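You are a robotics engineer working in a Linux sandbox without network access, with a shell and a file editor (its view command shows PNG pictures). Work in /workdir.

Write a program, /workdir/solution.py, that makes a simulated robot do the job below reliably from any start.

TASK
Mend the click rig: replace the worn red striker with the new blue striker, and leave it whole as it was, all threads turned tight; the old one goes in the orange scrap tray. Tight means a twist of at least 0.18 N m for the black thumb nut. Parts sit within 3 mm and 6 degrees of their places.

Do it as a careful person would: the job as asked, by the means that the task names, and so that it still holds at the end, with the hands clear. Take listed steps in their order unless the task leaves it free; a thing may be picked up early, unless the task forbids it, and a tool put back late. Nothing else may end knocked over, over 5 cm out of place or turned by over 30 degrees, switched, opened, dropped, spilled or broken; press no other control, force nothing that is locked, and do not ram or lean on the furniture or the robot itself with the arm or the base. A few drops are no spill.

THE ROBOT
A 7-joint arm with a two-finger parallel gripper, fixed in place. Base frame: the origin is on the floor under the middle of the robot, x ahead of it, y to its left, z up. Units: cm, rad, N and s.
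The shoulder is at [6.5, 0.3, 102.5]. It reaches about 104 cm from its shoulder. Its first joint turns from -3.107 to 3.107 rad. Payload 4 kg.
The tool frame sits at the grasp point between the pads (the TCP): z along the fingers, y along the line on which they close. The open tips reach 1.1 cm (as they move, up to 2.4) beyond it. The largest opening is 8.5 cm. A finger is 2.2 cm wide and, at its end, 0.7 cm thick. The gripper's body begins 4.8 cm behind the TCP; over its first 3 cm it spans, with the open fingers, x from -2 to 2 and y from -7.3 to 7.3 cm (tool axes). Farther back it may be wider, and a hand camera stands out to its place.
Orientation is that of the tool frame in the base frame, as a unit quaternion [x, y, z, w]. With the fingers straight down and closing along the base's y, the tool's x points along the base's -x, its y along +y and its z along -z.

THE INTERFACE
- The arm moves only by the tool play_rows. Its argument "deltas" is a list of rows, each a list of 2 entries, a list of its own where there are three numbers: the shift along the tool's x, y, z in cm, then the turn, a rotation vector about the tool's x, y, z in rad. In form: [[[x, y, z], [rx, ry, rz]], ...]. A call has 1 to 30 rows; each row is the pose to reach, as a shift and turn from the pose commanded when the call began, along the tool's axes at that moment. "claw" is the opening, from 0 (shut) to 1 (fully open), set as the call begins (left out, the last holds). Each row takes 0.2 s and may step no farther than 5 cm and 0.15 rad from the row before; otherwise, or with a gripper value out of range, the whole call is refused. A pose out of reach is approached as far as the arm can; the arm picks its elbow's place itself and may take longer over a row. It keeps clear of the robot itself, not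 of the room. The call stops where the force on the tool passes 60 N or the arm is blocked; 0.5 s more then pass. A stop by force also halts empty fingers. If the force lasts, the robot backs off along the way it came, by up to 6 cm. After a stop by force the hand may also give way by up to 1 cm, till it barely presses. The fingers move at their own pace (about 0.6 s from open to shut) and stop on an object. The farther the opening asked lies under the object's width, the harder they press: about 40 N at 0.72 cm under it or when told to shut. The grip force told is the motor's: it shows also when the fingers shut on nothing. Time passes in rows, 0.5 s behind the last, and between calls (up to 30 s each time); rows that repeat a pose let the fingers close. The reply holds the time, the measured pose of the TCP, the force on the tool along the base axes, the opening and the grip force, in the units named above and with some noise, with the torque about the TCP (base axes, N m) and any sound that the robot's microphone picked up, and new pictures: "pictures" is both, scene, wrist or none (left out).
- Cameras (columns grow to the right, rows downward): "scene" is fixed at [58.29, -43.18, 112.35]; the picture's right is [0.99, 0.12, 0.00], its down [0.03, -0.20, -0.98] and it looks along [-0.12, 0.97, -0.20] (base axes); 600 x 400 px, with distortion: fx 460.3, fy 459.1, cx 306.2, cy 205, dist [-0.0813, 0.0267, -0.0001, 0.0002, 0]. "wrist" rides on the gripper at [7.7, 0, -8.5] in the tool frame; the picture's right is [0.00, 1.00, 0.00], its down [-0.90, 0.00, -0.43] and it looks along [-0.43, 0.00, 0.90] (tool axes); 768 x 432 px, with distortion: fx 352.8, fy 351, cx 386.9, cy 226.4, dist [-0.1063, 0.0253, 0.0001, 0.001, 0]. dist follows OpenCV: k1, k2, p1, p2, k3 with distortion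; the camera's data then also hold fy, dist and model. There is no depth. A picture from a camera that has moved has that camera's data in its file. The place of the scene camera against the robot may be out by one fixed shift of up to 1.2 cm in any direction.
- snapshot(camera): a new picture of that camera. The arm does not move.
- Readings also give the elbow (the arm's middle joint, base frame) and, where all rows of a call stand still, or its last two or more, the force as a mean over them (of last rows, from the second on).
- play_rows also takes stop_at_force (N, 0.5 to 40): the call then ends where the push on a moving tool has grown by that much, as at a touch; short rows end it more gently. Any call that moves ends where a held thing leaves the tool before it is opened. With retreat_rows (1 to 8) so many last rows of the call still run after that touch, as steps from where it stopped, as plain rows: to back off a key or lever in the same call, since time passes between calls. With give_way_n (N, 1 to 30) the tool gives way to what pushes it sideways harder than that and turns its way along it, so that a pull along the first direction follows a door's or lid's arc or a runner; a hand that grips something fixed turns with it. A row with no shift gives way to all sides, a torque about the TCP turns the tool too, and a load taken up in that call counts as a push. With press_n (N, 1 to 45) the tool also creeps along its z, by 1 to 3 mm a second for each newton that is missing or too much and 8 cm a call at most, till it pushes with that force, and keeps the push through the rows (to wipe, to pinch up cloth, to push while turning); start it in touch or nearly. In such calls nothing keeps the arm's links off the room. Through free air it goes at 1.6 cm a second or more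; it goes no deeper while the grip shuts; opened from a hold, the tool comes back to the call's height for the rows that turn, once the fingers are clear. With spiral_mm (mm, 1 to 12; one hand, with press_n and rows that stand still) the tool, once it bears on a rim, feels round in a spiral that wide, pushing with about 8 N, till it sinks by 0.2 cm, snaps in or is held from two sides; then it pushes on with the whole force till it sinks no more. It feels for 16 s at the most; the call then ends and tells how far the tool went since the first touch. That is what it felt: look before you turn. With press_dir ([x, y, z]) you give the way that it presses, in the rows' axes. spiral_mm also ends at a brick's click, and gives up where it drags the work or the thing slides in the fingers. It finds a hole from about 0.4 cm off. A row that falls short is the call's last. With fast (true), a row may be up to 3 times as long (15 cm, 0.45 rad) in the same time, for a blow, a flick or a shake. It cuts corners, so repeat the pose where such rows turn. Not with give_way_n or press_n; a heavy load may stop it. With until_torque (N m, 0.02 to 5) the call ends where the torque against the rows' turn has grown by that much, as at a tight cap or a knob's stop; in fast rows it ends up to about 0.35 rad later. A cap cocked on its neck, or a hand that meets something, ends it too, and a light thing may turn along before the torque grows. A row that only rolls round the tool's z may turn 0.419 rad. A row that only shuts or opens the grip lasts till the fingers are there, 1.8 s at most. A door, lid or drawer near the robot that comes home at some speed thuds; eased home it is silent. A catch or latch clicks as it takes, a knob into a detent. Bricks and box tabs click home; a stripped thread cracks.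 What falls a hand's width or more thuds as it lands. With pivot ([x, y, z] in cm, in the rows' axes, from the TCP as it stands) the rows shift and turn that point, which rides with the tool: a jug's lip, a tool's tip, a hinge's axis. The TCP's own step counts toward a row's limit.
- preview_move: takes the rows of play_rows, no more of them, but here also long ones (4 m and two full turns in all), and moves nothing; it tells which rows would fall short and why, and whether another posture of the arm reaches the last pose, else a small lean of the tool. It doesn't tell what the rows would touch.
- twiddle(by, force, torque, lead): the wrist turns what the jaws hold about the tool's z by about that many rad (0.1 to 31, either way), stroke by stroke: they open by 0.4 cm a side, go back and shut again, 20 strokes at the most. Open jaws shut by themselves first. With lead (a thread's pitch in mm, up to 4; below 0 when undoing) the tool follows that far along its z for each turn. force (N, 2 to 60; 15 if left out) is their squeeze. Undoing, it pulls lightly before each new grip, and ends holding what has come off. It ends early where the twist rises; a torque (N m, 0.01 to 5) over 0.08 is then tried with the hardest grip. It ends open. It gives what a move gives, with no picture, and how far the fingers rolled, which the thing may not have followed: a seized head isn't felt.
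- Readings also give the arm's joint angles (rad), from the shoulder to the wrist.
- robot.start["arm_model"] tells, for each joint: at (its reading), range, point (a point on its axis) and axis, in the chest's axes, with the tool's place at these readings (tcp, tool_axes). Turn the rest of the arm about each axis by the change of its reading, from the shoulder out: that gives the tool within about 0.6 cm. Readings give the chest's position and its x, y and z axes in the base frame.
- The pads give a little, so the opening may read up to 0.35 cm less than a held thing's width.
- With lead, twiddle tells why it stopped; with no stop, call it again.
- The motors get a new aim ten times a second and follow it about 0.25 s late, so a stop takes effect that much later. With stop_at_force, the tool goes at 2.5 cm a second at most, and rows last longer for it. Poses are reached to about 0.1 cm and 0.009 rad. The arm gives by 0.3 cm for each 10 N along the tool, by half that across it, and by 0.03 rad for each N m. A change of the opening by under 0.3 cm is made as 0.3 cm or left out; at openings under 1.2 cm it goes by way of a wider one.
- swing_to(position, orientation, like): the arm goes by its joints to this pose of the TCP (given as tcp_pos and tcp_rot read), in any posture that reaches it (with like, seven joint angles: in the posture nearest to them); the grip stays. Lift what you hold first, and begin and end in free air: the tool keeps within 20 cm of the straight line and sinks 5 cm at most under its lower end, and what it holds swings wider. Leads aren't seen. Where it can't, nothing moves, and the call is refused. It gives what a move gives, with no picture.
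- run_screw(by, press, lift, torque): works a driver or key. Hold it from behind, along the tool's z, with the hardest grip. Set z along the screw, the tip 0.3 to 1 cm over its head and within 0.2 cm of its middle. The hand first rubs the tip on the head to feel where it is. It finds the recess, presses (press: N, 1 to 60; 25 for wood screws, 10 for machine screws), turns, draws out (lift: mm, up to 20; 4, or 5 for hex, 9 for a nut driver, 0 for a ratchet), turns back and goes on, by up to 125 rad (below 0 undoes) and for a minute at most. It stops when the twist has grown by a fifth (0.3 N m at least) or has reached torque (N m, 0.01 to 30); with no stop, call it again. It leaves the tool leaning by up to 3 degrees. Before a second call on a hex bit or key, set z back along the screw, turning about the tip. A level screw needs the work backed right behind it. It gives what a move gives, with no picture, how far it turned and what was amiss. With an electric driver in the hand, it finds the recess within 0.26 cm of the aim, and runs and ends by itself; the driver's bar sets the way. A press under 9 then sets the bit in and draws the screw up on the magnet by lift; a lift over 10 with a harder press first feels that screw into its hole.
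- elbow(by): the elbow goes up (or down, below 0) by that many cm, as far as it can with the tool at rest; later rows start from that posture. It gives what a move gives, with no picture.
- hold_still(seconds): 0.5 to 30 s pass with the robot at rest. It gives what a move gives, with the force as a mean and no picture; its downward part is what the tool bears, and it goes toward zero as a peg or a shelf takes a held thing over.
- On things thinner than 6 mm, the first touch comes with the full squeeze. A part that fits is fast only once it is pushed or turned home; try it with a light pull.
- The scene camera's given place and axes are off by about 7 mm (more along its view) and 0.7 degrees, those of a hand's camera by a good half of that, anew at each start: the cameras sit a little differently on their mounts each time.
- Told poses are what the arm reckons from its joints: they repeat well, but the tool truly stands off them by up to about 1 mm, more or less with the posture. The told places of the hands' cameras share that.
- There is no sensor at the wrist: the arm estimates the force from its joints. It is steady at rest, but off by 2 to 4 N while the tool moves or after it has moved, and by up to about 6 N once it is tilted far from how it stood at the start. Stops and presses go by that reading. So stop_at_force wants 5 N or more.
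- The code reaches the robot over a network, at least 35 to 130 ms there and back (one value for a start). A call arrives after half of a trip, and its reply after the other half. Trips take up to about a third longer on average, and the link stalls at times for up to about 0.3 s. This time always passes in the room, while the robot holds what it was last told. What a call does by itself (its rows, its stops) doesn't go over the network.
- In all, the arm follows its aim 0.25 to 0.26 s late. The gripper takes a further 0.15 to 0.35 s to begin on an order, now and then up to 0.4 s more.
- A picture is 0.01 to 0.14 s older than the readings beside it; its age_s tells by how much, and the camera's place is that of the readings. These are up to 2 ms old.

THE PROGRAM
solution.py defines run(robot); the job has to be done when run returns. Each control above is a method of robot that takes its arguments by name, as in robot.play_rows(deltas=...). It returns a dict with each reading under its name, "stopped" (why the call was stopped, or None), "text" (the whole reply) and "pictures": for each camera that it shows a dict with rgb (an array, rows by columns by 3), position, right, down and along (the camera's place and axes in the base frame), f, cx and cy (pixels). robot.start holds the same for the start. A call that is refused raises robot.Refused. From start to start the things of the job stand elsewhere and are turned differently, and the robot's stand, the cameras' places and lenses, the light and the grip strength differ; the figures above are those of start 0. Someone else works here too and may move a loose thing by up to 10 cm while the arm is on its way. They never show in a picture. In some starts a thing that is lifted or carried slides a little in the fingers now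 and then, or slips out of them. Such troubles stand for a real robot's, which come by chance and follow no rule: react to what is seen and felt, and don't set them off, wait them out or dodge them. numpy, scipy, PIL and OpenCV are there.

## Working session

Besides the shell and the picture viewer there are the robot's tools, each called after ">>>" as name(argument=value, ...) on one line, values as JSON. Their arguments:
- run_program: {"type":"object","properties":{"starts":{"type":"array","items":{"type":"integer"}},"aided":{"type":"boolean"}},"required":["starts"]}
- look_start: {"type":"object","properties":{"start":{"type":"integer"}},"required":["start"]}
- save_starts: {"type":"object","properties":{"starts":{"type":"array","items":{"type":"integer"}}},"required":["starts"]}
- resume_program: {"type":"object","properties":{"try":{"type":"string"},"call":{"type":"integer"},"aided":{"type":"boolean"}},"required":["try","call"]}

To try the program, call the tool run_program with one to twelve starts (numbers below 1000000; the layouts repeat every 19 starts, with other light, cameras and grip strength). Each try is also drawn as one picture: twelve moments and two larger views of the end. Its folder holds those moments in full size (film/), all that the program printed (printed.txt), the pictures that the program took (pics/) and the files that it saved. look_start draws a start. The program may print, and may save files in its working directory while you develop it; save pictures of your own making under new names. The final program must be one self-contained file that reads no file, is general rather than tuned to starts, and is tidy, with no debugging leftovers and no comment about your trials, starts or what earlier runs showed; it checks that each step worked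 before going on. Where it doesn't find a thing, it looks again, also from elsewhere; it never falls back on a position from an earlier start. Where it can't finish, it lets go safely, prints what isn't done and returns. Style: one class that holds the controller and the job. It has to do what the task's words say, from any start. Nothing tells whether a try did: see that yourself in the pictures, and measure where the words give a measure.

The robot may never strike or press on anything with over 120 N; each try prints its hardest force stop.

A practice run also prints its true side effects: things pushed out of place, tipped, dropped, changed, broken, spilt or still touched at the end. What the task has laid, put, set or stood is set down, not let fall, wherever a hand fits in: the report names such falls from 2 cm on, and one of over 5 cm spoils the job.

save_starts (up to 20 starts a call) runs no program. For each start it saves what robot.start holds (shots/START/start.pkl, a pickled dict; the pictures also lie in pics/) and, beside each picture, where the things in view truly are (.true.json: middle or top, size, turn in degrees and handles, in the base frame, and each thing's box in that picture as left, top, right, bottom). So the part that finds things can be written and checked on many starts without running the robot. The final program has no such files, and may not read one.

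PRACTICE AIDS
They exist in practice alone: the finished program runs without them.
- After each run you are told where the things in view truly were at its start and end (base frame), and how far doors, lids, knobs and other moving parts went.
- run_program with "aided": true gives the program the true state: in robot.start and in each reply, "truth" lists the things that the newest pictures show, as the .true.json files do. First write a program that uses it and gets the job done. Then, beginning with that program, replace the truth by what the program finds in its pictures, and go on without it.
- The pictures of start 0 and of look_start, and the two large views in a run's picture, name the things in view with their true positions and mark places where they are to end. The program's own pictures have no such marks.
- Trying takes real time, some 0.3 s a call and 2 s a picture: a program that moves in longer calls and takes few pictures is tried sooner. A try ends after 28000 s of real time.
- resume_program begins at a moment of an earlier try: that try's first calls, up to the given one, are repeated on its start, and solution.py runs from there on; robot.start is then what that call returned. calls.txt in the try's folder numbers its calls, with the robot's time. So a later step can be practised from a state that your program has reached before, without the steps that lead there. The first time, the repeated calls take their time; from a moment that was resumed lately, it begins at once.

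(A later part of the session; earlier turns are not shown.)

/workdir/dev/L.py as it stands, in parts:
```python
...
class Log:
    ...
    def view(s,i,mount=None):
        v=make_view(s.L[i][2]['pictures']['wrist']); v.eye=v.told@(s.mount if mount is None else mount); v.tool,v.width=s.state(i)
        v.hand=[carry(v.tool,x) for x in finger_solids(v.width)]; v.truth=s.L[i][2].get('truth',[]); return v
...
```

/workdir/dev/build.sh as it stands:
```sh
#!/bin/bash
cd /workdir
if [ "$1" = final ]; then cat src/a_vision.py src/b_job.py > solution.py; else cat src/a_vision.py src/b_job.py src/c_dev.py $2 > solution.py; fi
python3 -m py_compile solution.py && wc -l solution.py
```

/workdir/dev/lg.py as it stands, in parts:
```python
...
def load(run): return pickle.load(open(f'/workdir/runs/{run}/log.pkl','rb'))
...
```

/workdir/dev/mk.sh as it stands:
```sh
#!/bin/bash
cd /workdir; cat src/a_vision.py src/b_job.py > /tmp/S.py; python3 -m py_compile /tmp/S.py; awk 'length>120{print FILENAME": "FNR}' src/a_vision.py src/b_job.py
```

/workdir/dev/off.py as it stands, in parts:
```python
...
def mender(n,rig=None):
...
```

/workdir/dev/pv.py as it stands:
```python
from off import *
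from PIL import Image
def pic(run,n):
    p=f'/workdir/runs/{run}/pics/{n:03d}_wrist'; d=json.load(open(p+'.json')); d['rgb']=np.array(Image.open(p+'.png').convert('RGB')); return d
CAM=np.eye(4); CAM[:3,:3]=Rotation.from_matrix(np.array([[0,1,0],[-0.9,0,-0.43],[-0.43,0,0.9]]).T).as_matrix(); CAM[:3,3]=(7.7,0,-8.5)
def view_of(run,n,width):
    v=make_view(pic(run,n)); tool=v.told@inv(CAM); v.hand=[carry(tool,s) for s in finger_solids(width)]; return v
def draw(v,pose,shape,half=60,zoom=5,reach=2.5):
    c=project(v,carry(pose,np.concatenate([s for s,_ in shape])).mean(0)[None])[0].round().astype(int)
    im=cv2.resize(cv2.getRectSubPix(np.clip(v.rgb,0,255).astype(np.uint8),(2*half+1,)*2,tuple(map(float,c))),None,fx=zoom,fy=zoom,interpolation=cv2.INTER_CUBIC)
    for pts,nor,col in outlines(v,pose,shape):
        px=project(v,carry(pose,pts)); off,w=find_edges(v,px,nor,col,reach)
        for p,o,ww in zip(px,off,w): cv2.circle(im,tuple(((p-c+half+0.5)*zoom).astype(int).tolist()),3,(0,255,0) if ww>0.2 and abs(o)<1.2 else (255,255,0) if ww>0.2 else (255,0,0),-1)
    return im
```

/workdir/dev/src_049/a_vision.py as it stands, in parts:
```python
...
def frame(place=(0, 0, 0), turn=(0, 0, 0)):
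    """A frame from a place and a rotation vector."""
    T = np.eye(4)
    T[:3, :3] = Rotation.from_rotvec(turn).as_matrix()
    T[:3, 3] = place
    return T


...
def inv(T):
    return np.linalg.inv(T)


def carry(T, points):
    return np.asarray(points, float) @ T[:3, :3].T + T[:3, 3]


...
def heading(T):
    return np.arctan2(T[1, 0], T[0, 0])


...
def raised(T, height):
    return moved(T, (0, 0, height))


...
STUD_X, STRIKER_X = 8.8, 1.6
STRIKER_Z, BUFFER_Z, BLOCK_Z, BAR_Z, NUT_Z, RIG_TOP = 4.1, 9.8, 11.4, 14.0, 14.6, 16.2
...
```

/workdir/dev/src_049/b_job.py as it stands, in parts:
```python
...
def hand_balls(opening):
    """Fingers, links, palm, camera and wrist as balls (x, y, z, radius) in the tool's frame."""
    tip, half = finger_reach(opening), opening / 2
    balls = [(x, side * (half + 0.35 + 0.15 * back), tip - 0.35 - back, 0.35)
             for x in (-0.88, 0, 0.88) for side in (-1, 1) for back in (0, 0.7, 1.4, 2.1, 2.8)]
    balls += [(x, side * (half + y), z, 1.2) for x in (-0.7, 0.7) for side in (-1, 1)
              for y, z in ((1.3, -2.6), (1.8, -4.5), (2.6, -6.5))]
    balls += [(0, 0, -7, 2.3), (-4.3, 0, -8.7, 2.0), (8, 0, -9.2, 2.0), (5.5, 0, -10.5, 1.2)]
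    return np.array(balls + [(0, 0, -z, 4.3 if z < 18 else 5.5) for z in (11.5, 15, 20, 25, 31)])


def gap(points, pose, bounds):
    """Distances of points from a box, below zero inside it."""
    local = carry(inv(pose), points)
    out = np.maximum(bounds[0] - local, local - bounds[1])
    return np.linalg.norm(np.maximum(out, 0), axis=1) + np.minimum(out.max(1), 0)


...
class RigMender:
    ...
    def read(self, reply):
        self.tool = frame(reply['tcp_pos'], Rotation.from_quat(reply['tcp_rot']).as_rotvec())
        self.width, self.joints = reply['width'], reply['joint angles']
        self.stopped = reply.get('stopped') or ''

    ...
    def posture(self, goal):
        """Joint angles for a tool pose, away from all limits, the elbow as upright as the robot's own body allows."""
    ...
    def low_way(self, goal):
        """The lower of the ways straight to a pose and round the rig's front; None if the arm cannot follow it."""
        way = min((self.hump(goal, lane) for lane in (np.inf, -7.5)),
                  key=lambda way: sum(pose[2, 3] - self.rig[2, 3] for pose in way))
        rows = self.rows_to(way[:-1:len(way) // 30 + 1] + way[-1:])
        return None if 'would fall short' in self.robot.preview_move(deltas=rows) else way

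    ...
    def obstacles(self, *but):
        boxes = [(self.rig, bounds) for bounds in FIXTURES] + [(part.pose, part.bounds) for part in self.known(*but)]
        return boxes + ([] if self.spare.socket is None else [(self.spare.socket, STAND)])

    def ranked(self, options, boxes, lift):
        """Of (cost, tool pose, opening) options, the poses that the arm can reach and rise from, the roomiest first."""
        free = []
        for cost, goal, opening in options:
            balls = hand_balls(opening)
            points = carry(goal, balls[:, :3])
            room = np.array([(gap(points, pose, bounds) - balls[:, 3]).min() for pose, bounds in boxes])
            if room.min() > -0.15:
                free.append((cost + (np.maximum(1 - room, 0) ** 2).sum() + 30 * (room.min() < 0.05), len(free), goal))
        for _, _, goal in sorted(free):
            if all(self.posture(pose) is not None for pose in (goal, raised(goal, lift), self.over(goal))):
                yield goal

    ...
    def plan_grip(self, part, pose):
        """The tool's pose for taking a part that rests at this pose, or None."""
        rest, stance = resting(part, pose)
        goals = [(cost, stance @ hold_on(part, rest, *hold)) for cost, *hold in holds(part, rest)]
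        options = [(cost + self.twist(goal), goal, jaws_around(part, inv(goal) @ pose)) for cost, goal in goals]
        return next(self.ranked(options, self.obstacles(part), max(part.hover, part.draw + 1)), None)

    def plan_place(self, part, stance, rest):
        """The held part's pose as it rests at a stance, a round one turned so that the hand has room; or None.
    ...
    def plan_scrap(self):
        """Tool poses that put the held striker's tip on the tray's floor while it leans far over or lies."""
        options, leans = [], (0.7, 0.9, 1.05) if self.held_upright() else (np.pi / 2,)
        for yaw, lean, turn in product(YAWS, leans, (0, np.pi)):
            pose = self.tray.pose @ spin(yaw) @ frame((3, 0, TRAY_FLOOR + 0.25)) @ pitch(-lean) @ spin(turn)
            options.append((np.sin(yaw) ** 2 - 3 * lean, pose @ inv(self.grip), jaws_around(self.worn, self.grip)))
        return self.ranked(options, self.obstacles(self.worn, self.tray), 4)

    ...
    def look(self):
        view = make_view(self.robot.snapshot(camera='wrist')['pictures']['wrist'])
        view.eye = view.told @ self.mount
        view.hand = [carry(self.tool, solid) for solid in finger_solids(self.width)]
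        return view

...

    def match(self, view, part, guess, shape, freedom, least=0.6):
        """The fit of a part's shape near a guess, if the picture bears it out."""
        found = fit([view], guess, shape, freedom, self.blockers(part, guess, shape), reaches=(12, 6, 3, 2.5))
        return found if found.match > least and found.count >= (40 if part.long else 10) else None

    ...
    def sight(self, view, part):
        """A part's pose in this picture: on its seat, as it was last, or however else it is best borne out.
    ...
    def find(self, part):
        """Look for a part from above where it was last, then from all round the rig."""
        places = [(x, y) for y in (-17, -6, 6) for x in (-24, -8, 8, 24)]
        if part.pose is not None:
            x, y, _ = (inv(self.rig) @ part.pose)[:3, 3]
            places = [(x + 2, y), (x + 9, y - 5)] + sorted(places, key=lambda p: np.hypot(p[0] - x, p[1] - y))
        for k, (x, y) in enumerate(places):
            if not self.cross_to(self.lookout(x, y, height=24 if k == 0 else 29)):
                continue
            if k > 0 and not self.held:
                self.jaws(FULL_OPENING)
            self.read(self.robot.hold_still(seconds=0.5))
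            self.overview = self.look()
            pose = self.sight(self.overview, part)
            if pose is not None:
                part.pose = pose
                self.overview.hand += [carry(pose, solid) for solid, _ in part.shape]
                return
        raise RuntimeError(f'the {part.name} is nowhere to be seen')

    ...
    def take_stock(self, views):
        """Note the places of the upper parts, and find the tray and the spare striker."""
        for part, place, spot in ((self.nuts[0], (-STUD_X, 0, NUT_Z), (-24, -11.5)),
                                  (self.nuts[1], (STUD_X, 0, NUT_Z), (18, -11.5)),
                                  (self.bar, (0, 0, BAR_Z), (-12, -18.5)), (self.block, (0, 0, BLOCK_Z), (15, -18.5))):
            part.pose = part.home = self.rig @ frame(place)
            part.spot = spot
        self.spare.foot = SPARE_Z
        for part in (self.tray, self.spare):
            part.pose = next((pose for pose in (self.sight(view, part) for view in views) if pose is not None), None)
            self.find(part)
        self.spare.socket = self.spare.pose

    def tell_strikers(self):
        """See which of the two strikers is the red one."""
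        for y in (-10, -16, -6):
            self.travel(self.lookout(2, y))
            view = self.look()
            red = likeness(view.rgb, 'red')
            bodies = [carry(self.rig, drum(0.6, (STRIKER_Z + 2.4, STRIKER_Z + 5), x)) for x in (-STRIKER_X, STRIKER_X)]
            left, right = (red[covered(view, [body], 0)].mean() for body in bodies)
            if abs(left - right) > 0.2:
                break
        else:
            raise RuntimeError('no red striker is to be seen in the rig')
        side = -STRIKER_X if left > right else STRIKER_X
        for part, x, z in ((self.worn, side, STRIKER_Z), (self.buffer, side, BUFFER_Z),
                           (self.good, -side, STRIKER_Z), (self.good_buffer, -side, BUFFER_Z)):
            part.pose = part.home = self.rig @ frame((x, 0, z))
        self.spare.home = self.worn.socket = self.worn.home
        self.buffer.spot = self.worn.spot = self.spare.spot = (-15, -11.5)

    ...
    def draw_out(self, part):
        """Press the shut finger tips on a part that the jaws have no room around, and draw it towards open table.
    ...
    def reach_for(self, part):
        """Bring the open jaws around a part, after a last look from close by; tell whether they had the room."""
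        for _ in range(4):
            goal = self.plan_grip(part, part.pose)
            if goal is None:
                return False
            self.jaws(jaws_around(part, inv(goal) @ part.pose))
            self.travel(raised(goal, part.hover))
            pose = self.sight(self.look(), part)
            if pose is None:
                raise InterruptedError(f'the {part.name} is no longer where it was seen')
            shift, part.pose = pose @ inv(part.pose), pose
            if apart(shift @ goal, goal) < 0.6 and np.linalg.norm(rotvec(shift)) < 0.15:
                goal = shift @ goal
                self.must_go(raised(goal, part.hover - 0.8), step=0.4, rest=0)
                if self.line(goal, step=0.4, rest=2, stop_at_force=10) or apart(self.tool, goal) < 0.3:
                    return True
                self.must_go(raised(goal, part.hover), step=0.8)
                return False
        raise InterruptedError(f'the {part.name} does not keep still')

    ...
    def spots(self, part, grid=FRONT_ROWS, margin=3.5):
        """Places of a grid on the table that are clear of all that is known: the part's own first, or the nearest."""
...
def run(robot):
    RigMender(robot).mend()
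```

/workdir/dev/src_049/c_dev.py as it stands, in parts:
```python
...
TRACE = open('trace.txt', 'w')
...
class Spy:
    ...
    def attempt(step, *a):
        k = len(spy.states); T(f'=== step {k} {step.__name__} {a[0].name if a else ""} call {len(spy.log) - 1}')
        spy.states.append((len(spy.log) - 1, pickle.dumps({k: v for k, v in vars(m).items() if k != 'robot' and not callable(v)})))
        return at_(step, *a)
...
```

View /workdir/v/m1.png

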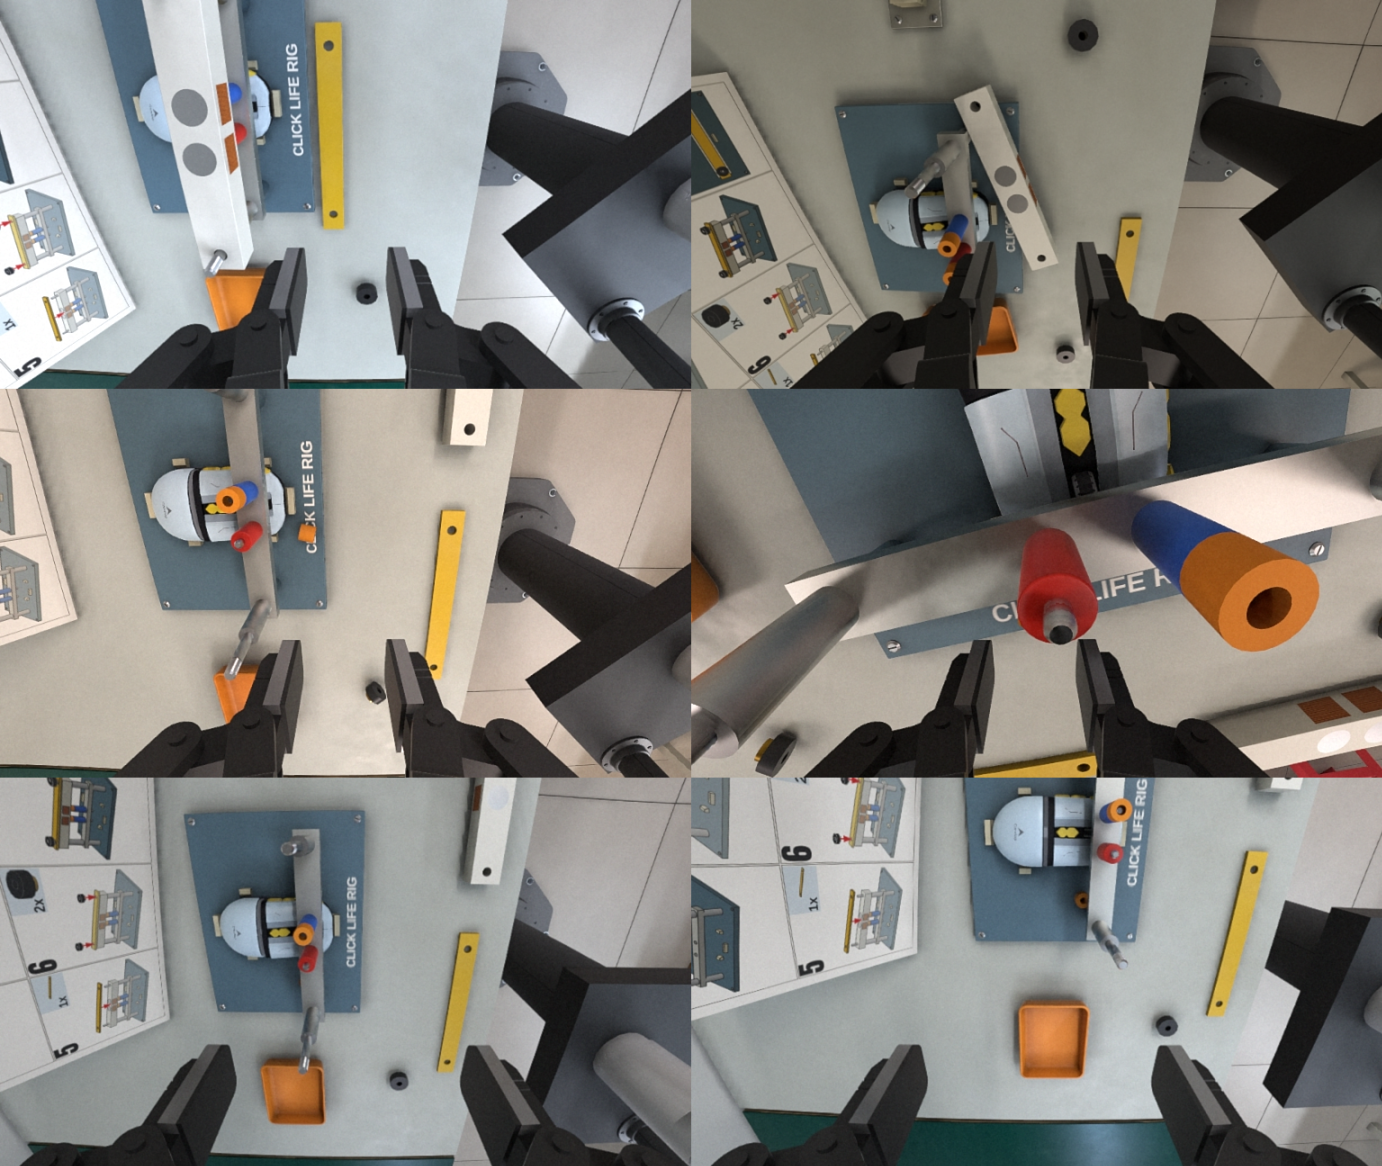

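```bash
cd /workdir; python3 - <<'E'
p='src/b_job.py'; s=open(p).read()
def rep(a,b):
    global s
    assert s.count(a)==1,a
    s=s.replace(a,b)
rep("""              for y, z in ((1.3, -2.6), (1.8, -4.5), (2.6, -6.5))]
""","""              for y, z in ((1.3, -2.6), (1.8, -4.5), (2.6, -6.5))]
    outer_link = np.linspace((half + 2.5, tip - 5.1), (5.55 + opening / 10, -6.35 - opening / 3.7), 6)
    balls += [(x, side * y, z, 0.65) for x in (-0.7, 0.7) for side in (-1, 1) for y, z in outer_link]
""")
rep("""            points = carry(goal, balls[:, :3])
            room = np.array([(gap(points, pose, bounds) - balls[:, 3]).min() for pose, bounds in boxes])
""","""            points = np.concatenate([carry(raised(goal, height), balls[:, :3]) for height in (0, 3, 6)])
            room = np.array([(gap(points, *entry).reshape(3, -1) - balls[:, 3]).min() for entry in boxes])
""")
rep("for lane in (np.inf, -7.5))","for lane in (np.inf, -9.5))")
rep("""    def match(self, view, part, guess""","""    def screened(self, view, part):
        \"\"\"Whether something stands in the line from the camera to where a part was last.\"\"\"
        ray = np.linspace(view.eye[:3, 3], carry(part.pose, np.mean(part.bounds, axis=0)), 40)[:-4]
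        return any(gap(ray, *entry).min() < 0.4 for entry in self.obstacles(part))

    def match(self, view, part, guess""")
rep("""            pose = self.sight(self.look(), part)
            if pose is None:
                raise InterruptedError(f'the {part.name} is no longer where it was seen')
""","""            view = self.look()
            pose = self.sight(view, part)
            if pose is None and not self.screened(view, part):
                raise InterruptedError(f'the {part.name} is no longer where it was seen')
            pose = part.pose if pose is None else pose
""")
open(p,'w').write(s)
E
dev/mk.sh; cat dev/src_049/a_vision.py dev/src_049/b_job.py > /tmp/S0.py
cat > dev/cmp.py <<'E'
import sys, importlib, multiprocessing as mp
def one(args):
    mod,n=args
    sys.path[:0]=['/tmp','/workdir/dev']
    sys.modules['S']=importlib.import_module(mod)
    import off
    g=vars(off); inv,frame,raised,heading,carry,np=[g[k] for k in 'inv frame raised heading carry np'.split()]
    m=off.mender(n); out=[]
    if n==10: m.tray.pose=m.rig@frame((-18.4,1.8,0),(0,0,-1.4))
    if n==14: m.tray.pose=m.rig@frame((-17.9,-0.6,0),(0,0,1.29))
    for p in m.nuts+[m.bar,m.block,m.worn]: p.pose=p.home
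    m.spare.pose=m.spare.socket
    d=lambda T:f"{np.degrees(heading(inv(m.rig)@T)):.0f}/{np.degrees(np.arccos(min(1,-T[2,2]))):.0f}"
    def grab(p):
        m.held=None; goal=m.plan_grip(p,p.pose)
        if goal is None: out.append(p.name+' NOGRIP'); return False
        m.held,m.grip,m.width=p,g['squared'](p,inv(goal)@p.pose),p.width
        m.aim=m.tool=raised(goal,p.draw+1 if p.pose is p.home or p is m.spare else 1); m.joints=m.posture(m.aim); out.append(p.name[:7]+' '+d(goal)); return True
    def way(goal):
        w=m.low_way(goal); z=[(inv(m.rig)@T@m.grip)[2,3] for T in w]; out[-1]+=f">{d(goal)} z{np.mean(z):.1f}"
    for p in m.nuts+[m.bar,m.block,m.buffer]:
        if grab(p):
            pose=m.plan_place(p,next(m.spots(p)),p.rests[0]); way(raised(pose,3.5)@inv(m.grip)); p.pose=pose
    if grab(m.worn):
        way(raised(next(m.plan_scrap()),4)); m.worn.pose=None
    for p in [m.spare,m.buffer,m.block,m.bar]+m.nuts:
        if grab(p):
            pose=m.plan_place(p,p.home,p.rests[0])
            if pose is None: out[-1]+=' NOSEAT'
            else: way(raised(pose,p.draw+2.5)@inv(m.grip))
            p.pose=p.home
    return out
if __name__=='__main__':
    L=(0,1,3,4,10,12,14,16,17)
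    with mp.get_context('spawn').Pool(4,maxtasksperchild=1) as P: R=P.map(one,[(mod,n) for n in L for mod in ('S0','S')],1)
    for k,n in enumerate(L):
        a,b=R[2*k],R[2*k+1]; print(n,' | '.join(f'{x} => {y[8:]}' for x,y in zip(a,b) if x!=y))
E
time python3 dev/cmp.py
```

```text
multiprocessing.pool.RemoteTraceback: 
"""
Traceback (most recent call last):
  File "/workdir/dev/cmp.py", line 23, in one
    pose=m.plan_place(p,next(m.spots(p)),p.rests[0]); way(raised(pose,3.5)@inv(m.grip)); p.pose=pose
                                                          ~~~~~~^^^^^^^^^^
  File "/tmp/S0.py", line 67, in raised
    return moved(T, (0, 0, height))
  File "/tmp/S0.py", line 63, in moved
    return frame(shift) @ T
           ~~~~~~~~~~~~~^~~
ValueError: matmul: Input operand 1 does not have enough dimensions (has 0, gufunc core with signature (n?,k),(k,m?)->(n?,m?) requires 1)
"""

The above exception was the direct cause of the following exception:

Traceback (most recent call last):
  File "/workdir/dev/cmp.py", line 35, in <module>
    with mp.get_context('spawn').Pool(4,maxtasksperchild=1) as P: R=P.map(one,[(mod,n) for n in L for mod in ('S0','S')],1)
                                                                    ~~~~~^^^^^^^^^^^^^^^^^^^^^^^^^^^^^^^^^^^^^^^^^^^^^^^^^^
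ValueError: matmul: Input operand 1 does not have enough dimensions (has 0, gufunc core with signature (n?,k),(k,m?)->(n?,m?) requires 1)

real	0m42.015s
user	1m18.440s
sys	0m3.355s
```

```bash
cd /workdir; sed -i 's/pose=m.plan_place(p,next(m.spots(p)),p.rests\[0\]); way/pose=next(q for q in (m.plan_place(p,s,p.rests[0]) for s in m.spots(p)) if q is not None); way/' dev/cmp.py; nproc; OMP_NUM_THREADS=1 python3 dev/cmp.py 2>&1 | tail -20
```

```text
2
0 left th 0/0>0/0 z9.0 => 0/0>0/0 z8.8 | coil bl 0/0>0/0 z9.0 => 0/0>0/0 z8.1 | buffer 0/0>0/0 z6.5 => /0>0/0 z6.4 | worn st 0/0>45/60 z5.9 => 0/0>45/60 z5.7 | new str 0/0>0/0 z5.9 => 0/0>0/0 z5.7 | coil bl 0/0>0/0 z9.4 => 0/0>0/0 z8.3 | clamp b 0/0>0/0 z9.4 => 0/0>0/0 z9.7 | left th 0/0>0/0 z9.8 => 0/0>0/0 z9.0
1 left th 0/0>0/0 z9.0 => 0/0>0/0 z8.8 | coil bl 0/0>0/0 z9.0 => 0/0>0/0 z8.1 | buffer 0/0>0/0 z6.5 => /0>0/0 z6.4 | worn st 0/0>45/60 z5.9 => 0/0>45/60 z5.7 | new str 0/0>0/0 z5.9 => 0/0>0/0 z5.7 | coil bl 0/0>0/0 z9.4 => 0/0>0/0 z8.3 | clamp b 0/0>0/0 z9.4 => 0/0>0/0 z9.7 | left th 0/0>0/0 z9.8 => 0/0>0/0 z9.0
3 left th 0/0>0/0 z9.0 => 0/0>0/0 z8.8 | coil bl 0/0>0/0 z9.0 => 0/0>0/0 z8.1 | buffer 0/0>0/0 z6.5 => /0>0/0 z6.4 | worn st 0/0>45/60 z5.9 => 0/0>45/60 z5.7 | new str 0/14>30/14 z6.8 => 0/14>30/14 z5.7 | coil bl 0/0>0/0 z9.4 => 0/0>0/0 z8.3 | clamp b 0/0>0/0 z9.4 => 0/0>0/0 z9.7 | left th 0/0>0/0 z9.8 => 0/0>0/0 z9.0
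4 left th 0/0>0/0 z9.0 => 0/0>0/0 z8.8 | coil bl 0/0>0/0 z9.0 => 0/0>0/0 z8.1 | buffer 0/0>0/0 z6.5 => /0>0/0 z6.4 | worn st 0/0>45/60 z5.9 => 0/0>45/60 z5.7 | new str 15/14>30/14 z5.9 => 15/14>30/14 z5.7 | coil bl 0/0>0/0 z9.4 => 0/0>0/0 z8.3 | clamp b 0/0>0/0 z9.4 => 0/0>0/0 z9.7 | left th 0/0>0/0 z9.8 => 0/0>0/0 z9.0
10 left th 0/0>0/0 z9.0 => 0/0>0/0 z8.8 | coil bl 0/0>0/0 z9.0 => 0/0>0/0 z8.1 | buffer 0/0>0/0 z6.5 => /0>0/0 z6.4 | worn st 0/0>70/60 z5.7 => 0/0>70/60 z5.6 | new str 0/0>0/0 z5.9 => 0/0>0/0 z5.5 | coil bl 0/0>0/0 z9.4 => 0/0>0/0 z8.3 | clamp b 0/0>0/0 z9.4 => 0/0>0/0 z9.7 | left th 0/0>0/0 z9.8 => 0/0>0/0 z9.0
12 left th 0/0>0/0 z9.0 => 0/0>0/0 z8.8 | coil bl 0/0>0/0 z9.0 => 0/0>0/0 z8.1 | buffer 0/0>0/0 z6.5 => /0>0/0 z6.4 | worn st 0/0>45/60 z5.9 => 0/0>45/60 z5.7 | new str 0/0>0/0 z5.9 => 0/0>0/0 z5.7 | coil bl 0/0>0/0 z9.4 => 0/0>0/0 z8.3 | clamp b 0/0>0/0 z9.4 => 0/0>0/0 z9.7 | left th 0/0>0/0 z9.8 => 0/0>0/0 z9.0
14 left th 0/0>0/0 z9.0 => 0/0>0/0 z8.8 | clamp b 0/0>0/0 z10.1 => 0/0>0/0 z10.3 | coil bl 0/0>0/0 z8.4 => 0/0>0/0 z7.8 | buffer 0/0>0/0 z5.9 => /0>0/0 z5.8 | worn st 0/0>29/60 z6.0 => 0/0>29/60 z5.9 | new str 0/0>0/0 z5.9 => 0/0>0/0 z5.7 | buffer 0/0>0/0 z6.0 => /0>0/0 z5.9 | coil bl 0/0>0/0 z8.6 => 0/0>0/0 z8.0 | clamp b 0/0>0/0 z10.2 => 0/0>0/0 z10.6 | left th 0/0>0/0 z9.8 => 0/0>0/0 z9.0
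16 left th -0/0>-0/0 z9.0 => -0/0>-0/0 z8.8 | coil bl -0/0>-0/0 z9.0 => -0/0>-0/0 z8.1 | buffer -0/0>-0/0 z6.5 => 0/0>-0/0 z6.4 | worn st -0/0>45/60 z5.9 => -0/0>45/60 z5.7 | new str 15/14>30/14 z5.9 => 15/14>30/14 z5.7 | coil bl -0/0>-0/0 z9.4 => -0/0>-0/0 z8.3 | clamp b -0/0>-0/0 z9.4 => -0/0>-0/0 z9.7 | left th -0/0>-0/0 z9.8 => -0/0>-0/0 z9.0
17 left th 0/0>0/0 z9.0 => 0/0>0/0 z8.8 | coil bl 0/0>0/0 z9.0 => 0/0>0/0 z8.1 | buffer 0/0>0/0 z6.5 => /0>0/0 z6.4 | worn st 0/0>45/60 z5.9 => 0/0>45/60 z5.7 | new str 15/14>30/14 z5.9 => 15/14>30/14 z5.7 | coil bl 0/0>0/0 z9.4 => 0/0>0/0 z8.3 | clamp b 0/0>0/0 z9.4 => 0/0>0/0 z9.7 | left th 0/0>0/0 z9.8 => 0/0>0/0 z9.0
```

```bash
cd /workdir; cat > dev/gen.sh <<'E'
#!/bin/bash
# gen.sh RUN STEP part x y method
cat > /tmp/body.py <<F
def body(m,spy):
    m.read(spy.hold_still(seconds=0.5)); m.aim=m.tool
    part=m.$3; part.pose=m.rig@frame(($4,$5,6))
    m.attempt(m.$6,part); m.find(part); m.find(m.block)
F
python3 dev/res.py $1 $2 /tmp/body.py
E
chmod +x dev/gen.sh; dev/gen.sh 051_start3046 3 bar -6 -9 take_off
```

```text
resume at call 81
```

>>> resume_program(try="051_start3046", call=101, aided=true)

```text
start 3046: the program ran to its end; ended at 654 s after 44 calls; force stops 0; side effects: none; picture: runs/052_start3046/film.png
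truly, at the start (base frame, cm): new blue striker middle [71.8, 17.3, 79.0], turned -45.0 degrees; blue striker middle [54.5, 28.9, 82.4], turned -45.0 degrees; orange buffer middle [52.3, 31.2, 85.5], turned -45.0 degrees; orange buffer middle [54.5, 28.9, 85.5], turned -45.0 degrees; white coil block middle [53.4, 30.1, 87.7], turned -45.0 degrees; yellow clamp bar middle [53.4, 30.1, 89.3], turned -45.0 degrees; black thumb nut middle [47.2, 36.3, 90.4], turned -45.0 degrees; black thumb nut middle [59.6, 23.8, 90.4], turned -45.0 degrees; worn red striker middle [52.3, 31.2, 82.4], turned -45.0 degrees; orange scrap tray top [37.8, 51.3, 75.4], turned -45.0 degrees; right mouse button middle [53.3, 32.5, 78.9], turned to -0.0 degrees (shut 0.0, open 1.0); left mouse button middle [55.9, 30.0, 78.9], turned to -0.0 degrees (shut 0.0, open 1.0); finished mouse middle [56.5, 33.1, 78.1], turned -45.0 degrees; white palm cover middle [59.2, 35.9, 78.6], turned -45.0 degrees; orange scrap tray middle [37.8, 51.3, 76.2], turned -45.0 degrees
truly, at the end (base frame, cm): new blue striker middle [71.8, 17.3, 79.0], turned -45.0 degrees; blue striker middle [54.5, 28.9, 82.4], turned -45.0 degrees; orange buffer middle [52.3, 31.2, 85.5], turned -45.0 degrees; orange buffer middle [54.5, 28.9, 85.5], turned -45.0 degrees; white coil block middle [53.4, 30.1, 87.7], turned -45.0 degrees; yellow clamp bar middle [31.8, 25.5, 75.3], turned -45.0 degrees; black thumb nut middle [28.2, 38.9, 75.8], turned 43.0 degrees; black thumb nut middle [58.1, 9.2, 75.8], turned -2.0 degrees; worn red striker middle [52.3, 31.2, 82.4], turned -45.0 degrees; orange scrap tray top [37.8, 51.3, 75.4], turned -45.0 degrees; yellow speed button middle [55.8, 32.4, 79.6], slid to -0.0 (shut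 0.0, open 0.1); left mouse button middle [55.9, 30.0, 78.9], turned to -0.0 degrees (shut 0.0, open 1.0); frosted light guide middle [57.2, 33.9, 79.0], turned -45.0 degrees; right mouse button middle [53.3, 32.5, 78.9], turned to -0.0 degrees (shut 0.0, open 1.0); yellow thumb button middle [57.8, 30.1, 78.4], slid to -0.0 (shut 0.0, open 0.1); white palm cover middle [59.2, 35.9, 78.6], turned -45.0 degrees
truly, parts that move: right mouse button turns from 0 (shut) to 1 (open) degrees: -0 at the start, -0 to -0 on the way, -0 at the end; left mouse button turns from 0 (shut) to 1 (open) degrees: -0 at the start, -0 to -0 on the way, -0 at the end; scroll wheel turns from 0 (shut) to 360 (open) degrees: -0 at the start, -0 to -0 on the way, -0 at the end; yellow thumb button slides from 0 (shut) to 1 (open) mm: -0 at the start, -0 to -0 on the way, -0 at the end; yellow speed button slides from 0 (shut) to 1 (open) mm: -0 at the start, -0 to -0 on the way, -0 at the end
trying again: the jaws had no room around the clamp bar
```

```bash
cd /workdir; d=$(ls -d runs/05*3046* | tail -1); echo $d; grep -v "fit m\|swing\|hold_\|snap\|preview" $d/trace.txt | head -50 | cut -c1-150; dev/gen.sh 051_start3050 4 block 6 -7.6 take_off
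```

```text
runs/052_start3046
=== step 0 take_off clamp bar call 1
--- find clamp bar
[2] play_ t=574.0 [-3.89 -9.12 22.77] y-0.0 w=3.4 Fz=-0.7  
    sight clamp bar standing [-3.71 -7.55 -0.  ] y-0.0 up1.000 err [ 0.14 -0.06 -0.02] tilt 0
--- pick clamp bar
[6] play_ t=578.2 [-4.01 -8.98 23.99] y-0.0 w=0.0 Fz=-0.9 claw=0.00 
[8] play_ t=592.8 [-3.7  -6.78  5.97] y-134.7 w=0.0 Fz=1.7  
[9] play_ t=597.0 [-3.68 -6.78  2.99] y-134.9 w=0.0 Fz=1.0 stop_at_force=6.00 stopped in row 18 TOUCH
[10] play_ t=598.0 [-3.7  -6.77  2.98] y-134.9 w=0.0 Fz=5.1  
[11] play_ t=601.0 [-3.67 -9.65  2.98] y-134.7 w=0.0 Fz=4.1 stop_at_force=25.00 
[12] play_ t=603.4 [-3.7  -9.81  5.81] y-134.9 w=0.0 Fz=0.3  
!!! pick: the jaws had no room around the clamp bar
--- regroup 
[13] play_ t=604.8 [-3.7  -9.81  5.81] y-134.9 w=3.4 Fz=0.3 claw=0.40 
[14] play_ t=606.4 [-3.66 -9.77  7.8 ] y-134.9 w=3.4 Fz=-0.8 stop_at_force=20.00 
--- find clamp bar
[15] play_ t=608.2 [-3.75 -9.84 22.71] y-134.7 w=3.4 Fz=0.1  
    sight clamp bar standing [ -3.77 -10.44   0.  ] y6.7 up1.000 err [ 0.08 -0.12 -0.02] tilt 0
--- pick clamp bar
[19] play_ t=622.7 [ -1.72 -10.54  23.96] y-0.2 w=4.0 Fz=0.8 claw=0.47 
[21] play_ t=626.2 [ -1.79 -10.25   7.04] y6.5 w=4.0 Fz=0.8  
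    sight clamp bar standing [ -3.79 -10.42   0.  ] y6.8 up1.000 err [ 0.06 -0.11 -0.02] tilt 0
[23] play_ t=627.6 [ -1.81 -10.21   6.19] y6.5 w=4.0 Fz=0.5  
[24] play_ t=630.6 [ -1.81 -10.16   2.51] y6.5 w=4.0 Fz=1.3 stop_at_force=10.00 
[25] play_ t=631.8 [ -1.81 -10.15   2.53] y7.0 w=2.4 Fz=1.3 claw=0.00 
    grip True [-1.99  0.06  2.51] p0.0 err [ 0.06 -0.12 -0.  ] tilt 0
[27] play_ t=633.5 [ -1.82 -10.2    3.59] y7.0 w=2.4 Fz=-0.5 stop_at_force=20.00 
--- park clamp bar
[31] play_ t=635.0 [ -1.79 -10.21   6.1 ] y7.0 w=2.4 Fz=-0.9  
[32] play_ t=637.0 [-10.03 -18.48   6.02] y-0.0 w=2.4 Fz=-0.3  
    grip True [-1.98  0.02  2.51] p0.0 err [ 0.1  -0.05 -0.01] tilt 0
[34] play_ t=639.2 [ -9.99 -18.5    3.95] y-0.0 w=2.4 Fz=0.4 stop_at_force=10.00 
[35] play_ t=641.9 [-10.   -18.51   2.51] y-0.0 w=2.4 Fz=1.0 stop_at_force=6.00 stopped in row 10 TOUCH
--- release 
[36] play_ t=643.3 [-10.   -18.51   2.51] y-0.0 w=4.0 Fz=0.3 claw=0.47 
[37] play_ t=645.3 [-10.02 -18.49   7.03] y-0.0 w=4.0 Fz=-0.9  
--- find clamp bar
[38] play_ t=647.3 [-10.01 -18.54  22.74] y-0.0 w=4.0 Fz=-0.6  
    sight clamp bar standing [-11.97 -18.5    0.  ] y-0.1 up1.000 err [ 0.15 -0.04 -0.02] tilt 0
--- find coil block
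    on_seat coil block [ 0.   0.  11.4] y-0.0 err [ 0.11 -0.08 -0.02] tilt 0
    sight coil block standing [ 0.   0.  11.4] y-0.0 up1.000 err [ 0.11 -0.08 -0.02] tilt 0
resume at call 110
```

>>> resume_program(try="051_start3050", call=130, aided=true)

```text
start 3050: the program ran to its end; ended at 834 s after 118 calls; force stops 0; side effects: none; picture: runs/053_start3050/film.png
truly, at the start (base frame, cm): new blue striker middle [64.7, 31.5, 79.0], turned -45.0 degrees; blue striker middle [47.4, 43.1, 82.4], turned -45.0 degrees; orange buffer middle [45.2, 45.3, 85.5], turned -45.0 degrees; orange buffer middle [47.4, 43.1, 85.5], turned -45.0 degrees; white coil block middle [46.3, 44.2, 87.7], turned -45.0 degrees; yellow clamp bar middle [46.3, 44.2, 89.3], turned -45.0 degrees; black thumb nut middle [40.1, 50.4, 90.4], turned -45.0 degrees; black thumb nut middle [52.5, 38.0, 90.4], turned -45.0 degrees; worn red striker middle [45.2, 45.3, 82.4], turned -45.0 degrees; orange scrap tray top [34.6, 58.5, 75.4], turned -125.0 degrees; right mouse button middle [46.2, 46.7, 78.9], turned to -0.0 degrees (shut 0.0, open 1.0); scroll wheel middle [47.0, 44.8, 78.6], turned to -0.0 degrees (shut 0.0, open 360.0); left mouse button middle [48.8, 44.1, 78.9], turned to -0.0 degrees (shut 0.0, open 1.0)
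truly, at the end (base frame, cm): new blue striker middle [64.7, 31.5, 79.0], turned -45.0 degrees; blue striker middle [47.5, 43.1, 82.4], turned -36.0 degrees; orange buffer middle [45.2, 45.3, 85.5], turned -45.0 degrees; orange buffer middle [47.5, 43.1, 85.5], turned -38.0 degrees; white coil block middle [45.6, 38.1, 77.5], turned -25.0 degrees; yellow clamp bar middle [24.8, 39.6, 75.3], turned -45.0 degrees; black thumb nut middle [21.2, 53.0, 75.8], turned 59.0 degrees; black thumb nut middle [51.0, 23.3, 75.8], turned 14.0 degrees; worn red striker middle [45.2, 45.3, 82.4], turned -45.0 degrees; orange scrap tray top [34.6, 58.5, 75.4], turned -125.0 degrees; left mouse button middle [48.8, 44.1, 78.9], turned to -0.0 degrees (shut 0.0, open 1.0); scroll wheel middle [47.0, 44.8, 78.6], turned to -0.0 degrees (shut 0.0, open 360.0); right mouse button middle [46.2, 46.7, 78.9], turned to -0.0 degrees (shut 0.0, open 1.0); yellow speed button middle [48.7, 46.6, 79.6], slid to -0.0 (shut 0.0, open 0.1); yellow thumb button middle [50.7, 44.2, 78.4], slid to -0.0 (shut 0.0, open 0.1); finished mouse middle [49.4, 47.3, 78.1], turned -45.0 degrees
truly, parts that move: right mouse button turns from 0 (shut) to 1 (open) degrees: -0 at the start, -0 to -0 on the way, -0 at the end; scroll wheel turns from 0 (shut) to 360 (open) degrees: -0 at the start, -0 to -0 on the way, -0 at the end; left mouse button turns from 0 (shut) to 1 (open) degrees: -0 at the start, -0 to -0 on the way, -0 at the end; yellow speed button slides from 0 (shut) to 1 (open) mm: -0 at the start, -0 to -0 on the way, -0 at the end; yellow thumb button slides from 0 (shut) to 1 (open) mm: -0 at the start, -0 to -0 on the way, -0 at the end
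trying again: the jaws had no room around the coil block
trying again: the jaws had no room around the coil block
trying again: the jaws had no room around the coil block
trying again: the jaws had no room around the coil block
trying again: the jaws had no room around the coil block
trying again: the jaws had no room around the coil block
trying again: the jaws had no room around the coil block
trying again: the jaws had no room around the coil block
trying again: the jaws had no room around the coil block
```

```bash
cd /workdir; d=$(ls -d runs/05*3050* | tail -1); echo $d; grep -v "fit m\|swing\|hold_\|snap\|preview" $d/trace.txt | head -50 | cut -c1-150; dev/build.sh final
```

```text
runs/053_start3050
=== step 0 take_off coil block call 1
--- find coil block
[2] play_ t=615.5 [ 8.23 -7.69 22.69] y0.2 w=3.44 Fz=0.1  
    sight coil block standing [ 3.71 -4.81  1.  ] y20.2 up1.000 err [-0.11 -0.02 -0.27] tilt 0
--- pick coil block
[6] play_ t=621.1 [ 7.99 -7.62 24.02] y0.2 w=0.0 Fz=-0.5 claw=0.00 
[8] play_ t=624.6 [ 3.71 -4.04  8.97] y14.9 w=0.0 Fz=0.7  
[9] play_ t=627.5 [ 3.72 -4.01  7.42] y15.0 w=0.0 Fz=0.9 stop_at_force=6.00 stopped in row 11 TOUCH
[10] play_ t=628.5 [ 3.68 -4.11  7.32] y15.0 w=0.0 Fz=3.0  
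[11] play_ t=631.5 [ 3.7  -7.07  7.22] y15.0 w=0.0 Fz=0.8 stop_at_force=25.00 
[12] play_ t=633.9 [ 3.69 -7.07 10.2 ] y15.0 w=0.0 Fz=-1.2  
!!! pick: the jaws had no room around the coil block
--- regroup 
[13] play_ t=635.3 [ 3.67 -7.07 10.19] y15.0 w=3.4 Fz=-0.5 claw=0.40 
[14] play_ t=637.0 [ 3.7  -7.06 12.24] y15.0 w=3.4 Fz=-0.3 stop_at_force=20.00 
--- find coil block
[15] play_ t=638.4 [ 3.69 -7.08 22.74] y15.0 w=3.4 Fz=-0.2  
    sight coil block standing [ 3.7  -4.81  1.  ] y20.2 up1.000 err [-0.12 -0.02 -0.27] tilt 0
--- pick coil block
[19] play_ t=645.7 [ 5.71 -7.8  23.99] y-0.2 w=0.0 Fz=0.3 claw=0.00 
[21] play_ t=649.4 [ 3.71 -4.07  8.93] y14.6 w=0.0 Fz=1.0  
[22] play_ t=652.3 [ 3.69 -4.06  7.32] y14.8 w=0.0 Fz=0.7 stop_at_force=6.00 stopped in row 12 TOUCH
[23] play_ t=653.3 [ 3.74 -4.07  7.21] y14.6 w=0.0 Fz=3.3  
[24] play_ t=656.4 [ 3.68 -7.09  7.1 ] y14.8 w=0.0 Fz=0.2 stop_at_force=25.00 
[25] play_ t=658.8 [ 3.71 -7.06 10.14] y14.8 w=0.0 Fz=-0.8  
!!! pick: the jaws had no room around the coil block
--- regroup 
[26] play_ t=660.0 [ 3.7  -7.06 10.14] y14.8 w=3.4 Fz=-1.0 claw=0.40 
[27] play_ t=661.6 [ 3.73 -7.04 12.15] y14.8 w=3.4 Fz=-1.2 stop_at_force=20.00 
--- find coil block
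[28] play_ t=663.0 [ 3.73 -7.13 22.71] y14.8 w=3.4 Fz=-0.6  
    sight coil block standing [ 3.71 -4.85  1.  ] y20.2 up1.000 err [-0.11 -0.05 -0.27] tilt 0
--- pick coil block
[32] play_ t=669.8 [ 5.69 -7.84 23.95] y0.2 w=0.0 Fz=1.0 claw=0.00 
[34] play_ t=673.5 [ 3.72 -4.1   9.  ] y14.8 w=0.0 Fz=0.6  
[35] play_ t=676.5 [ 3.76 -4.11  7.21] y14.9 w=0.0 Fz=1.4 stop_at_force=6.00 stopped in row 12 TOUCH
[36] play_ t=677.5 [ 3.79 -4.09  7.2 ] y14.6 w=0.0 Fz=3.6  
[37] play_ t=680.5 [ 3.69 -7.08  6.96] y14.9 w=0.0 Fz=0.2 stop_at_force=25.00 
[38] play_ t=682.9 [ 3.7  -7.13 10.04] y14.9 w=0.0 Fz=-0.8  
!!! pick: the jaws had no room around the coil block
--- regroup 
[39] play_ t=684.2 [ 3.7  -7.13 10.03] y14.9 w=3.4 Fz=-0.4 claw=0.40 
[40] play_ t=685.8 [ 3.72 -7.06 12.03] y14.9 w=3.4 Fz=-1.0 stop_at_force=20.00 
--- find coil block
[41] play_ t=687.2 [ 3.72 -7.18 22.7 ] y14.8 w=3.4 Fz=-0.5  
    sight coil block standing [ 3.73 -4.83  1.  ] y20.2 up1.000 err [-0.09 -0.03 -0.27] tilt 0
--- pick coil block
[45] play_ t=694.4 [ 5.63 -7.87 24.  ] y0.2 w=0.0 Fz=0.1 claw=0.00 
[47] play_ t=698.1 [ 3.71 -4.07  8.99] y14.6 w=0.0 Fz=-0.2  
[48] play_ t=701.0 [ 3.77 -4.05  7.27] y14.8 w=0.0 Fz=2.4 stop_at_force=6.00 stopped in row 11 TOUCH
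1565 solution.py
```

```bash
cd /workdir; python3 - <<'E'
p='src/b_job.py'; s=open(p).read()
def rep(a,b):
    global s
    assert s.count(a)==1,a
    s=s.replace(a,b)
rep("""        side = -STRIKER_X if left > right else STRIKER_X
        for part, x, z in ((self.worn, side, STRIKER_Z), (self.buffer, side, BUFFER_Z),
                           (self.good, -side, STRIKER_Z), (self.good_buffer, -side, BUFFER_Z)):
            part.pose = part.home = self.rig @ frame((x, 0, z))
""","""        self.note_strikers(-STRIKER_X if left > right else STRIKER_X)
""")
rep("""        self.spare.socket = self.spare.pose

""","""        self.spare.socket = self.spare.pose
        self.note_strikers(-STRIKER_X)

    def note_strikers(self, side):
        \"\"\"Note the places of strikers and buffers, the worn one at this x. To keep clear of them, either side does.\"\"\"
        for part, x, z in ((self.worn, side, STRIKER_Z), (self.buffer, side, BUFFER_Z),
                           (self.good, -side, STRIKER_Z), (self.good_buffer, -side, BUFFER_Z)):
            part.pose = part.home = self.rig @ frame((x, 0, z))

""")
rep('"""Note the places of the upper parts, and find the tray and the spare striker."""','"""Note the places of the rig\'s parts, and find the tray and the spare striker."""')
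open(p,'w').write(s)
E
dev/mk.sh; dev/build.sh final
cat > dev/t30.py <<'E'
from off import *
import pv
def state(run,step):
    v=pickle.loads(pickle.load(open(f'/workdir/runs/{run}/states.pkl','rb'))[step][1])
    m=mender(int(run.split('start')[1])%19); m.rig,m.mount=v['rig'],v['mount']
    for p,q in zip(m.parts,v['parts']): p.pose,p.home,p.socket,p.spot,p.foot=q.pose,q.home,q.socket,q.spot,q.foot
    return m
m=state('051_start3050',4); m.note_strikers(-STRIKER_X)
m.block.pose=m.rig@frame((3.71,-4.81,1),(0,0,np.radians(20.2)))
print('grip',m.plan_grip(m.block,m.block.pose))
class Stop(Exception): pass
def travel(goal):
    L=inv(m.rig)@goal; print('draw pose',L[:3,3],'yaw',np.degrees(heading(L)).round(),'z axis',L[:3,2])
    b=hand_balls(0); print('room to buffers',min((gap(carry(raised(goal,-3.6),b[:,:3]),p.pose,p.bounds)-b[:,3]).min() for p in (m.buffer,m.good_buffer,m.good,m.worn))); raise Stop
m.jaws=lambda w:None; m.travel=travel
try: m.draw_out(m.block)
except Stop: pass
m=state('051_start3057',6); m.buffer.pose=m.rig@frame((-3.17,-4.15,1),(0,0,np.radians(-103.8)))@m.buffer.rests[1].at
v=pv.view_of('051_start3057',204,3.4); print('screened',m.screened(v,m.buffer), 'in overview', m.screened(pv.view_of('051_start3057',200,3.4),m.buffer))
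g=m.plan_grip(m.buffer,m.buffer.pose); print('buffer grip',None if g is None else ((inv(m.rig)@g)[:3,3],np.degrees(heading(inv(m.rig)@g)),g[2,2]))
E
cd dev; python3 t30.py; cd ..; OMP_NUM_THREADS=1 timeout 100 python3 dev/mc.py
```

```text
1569 solution.py
grip None
draw pose [ 3.7  -4.07  9.2 ] yaw -135.0 z axis [ 0.28  0.27 -0.92]
room to buffers 0.17494213163718553
screened True in overview False
buffer grip (array([-3.31, -4.73,  3.58]), np.float64(76.2), np.float64(-0.9999999999999999))
buffer front standing up1.0 ok 0.83 | on plate 0.37 ok 0.55 | off plate ok 1.00
buffer front lying up0.0 ok 0.89 | on plate 0.29 ok 0.64 | off plate ok 1.00
striker front lying up0.0 ok 0.97 | on plate 0.22 ok 0.88 | off plate ok 1.00
nut front standing up1.0 ok 0.87 | on plate 0.23 ok 0.44 | off plate ok 1.00
nut front lying up0.0 ok 0.89 | on plate 0.21 ok 0.50 | off plate ok 1.00
nut front upturned up-1.0 ok 0.91 | on plate 0.25 ok 0.62 | off plate ok 1.00
nut front lying up0.8 ok 0.95 | on plate 0.00 ok nan | off plate ok 0.95
/workdir/dev/mc.py:32: RuntimeWarning: Mean of empty slice.
  print(kind,'front' if front else 'now',rest.kind,f'up{rest.at[2,2]:.1f} ok {r[:,2].mean():.2f} | on plate {onp.mean():.2f} ok {r[onp,2].mean():.2f} | off plate ok {r[~onp,2].mean():.2f}',flush=True)
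numpy/_core/_methods.py:144: RuntimeWarning: invalid value encountered in scalar divide
  ret = ret.dtype.type(ret / rcount)
```

```bash
cd /workdir; dev/build.sh final; cp solution.py dev/final_054.py; rm -rf dev/src_054; cp -r src dev/src_054; grep -c "pickle\|TRACE" solution.py
```

```text
1569 solution.py
0
```

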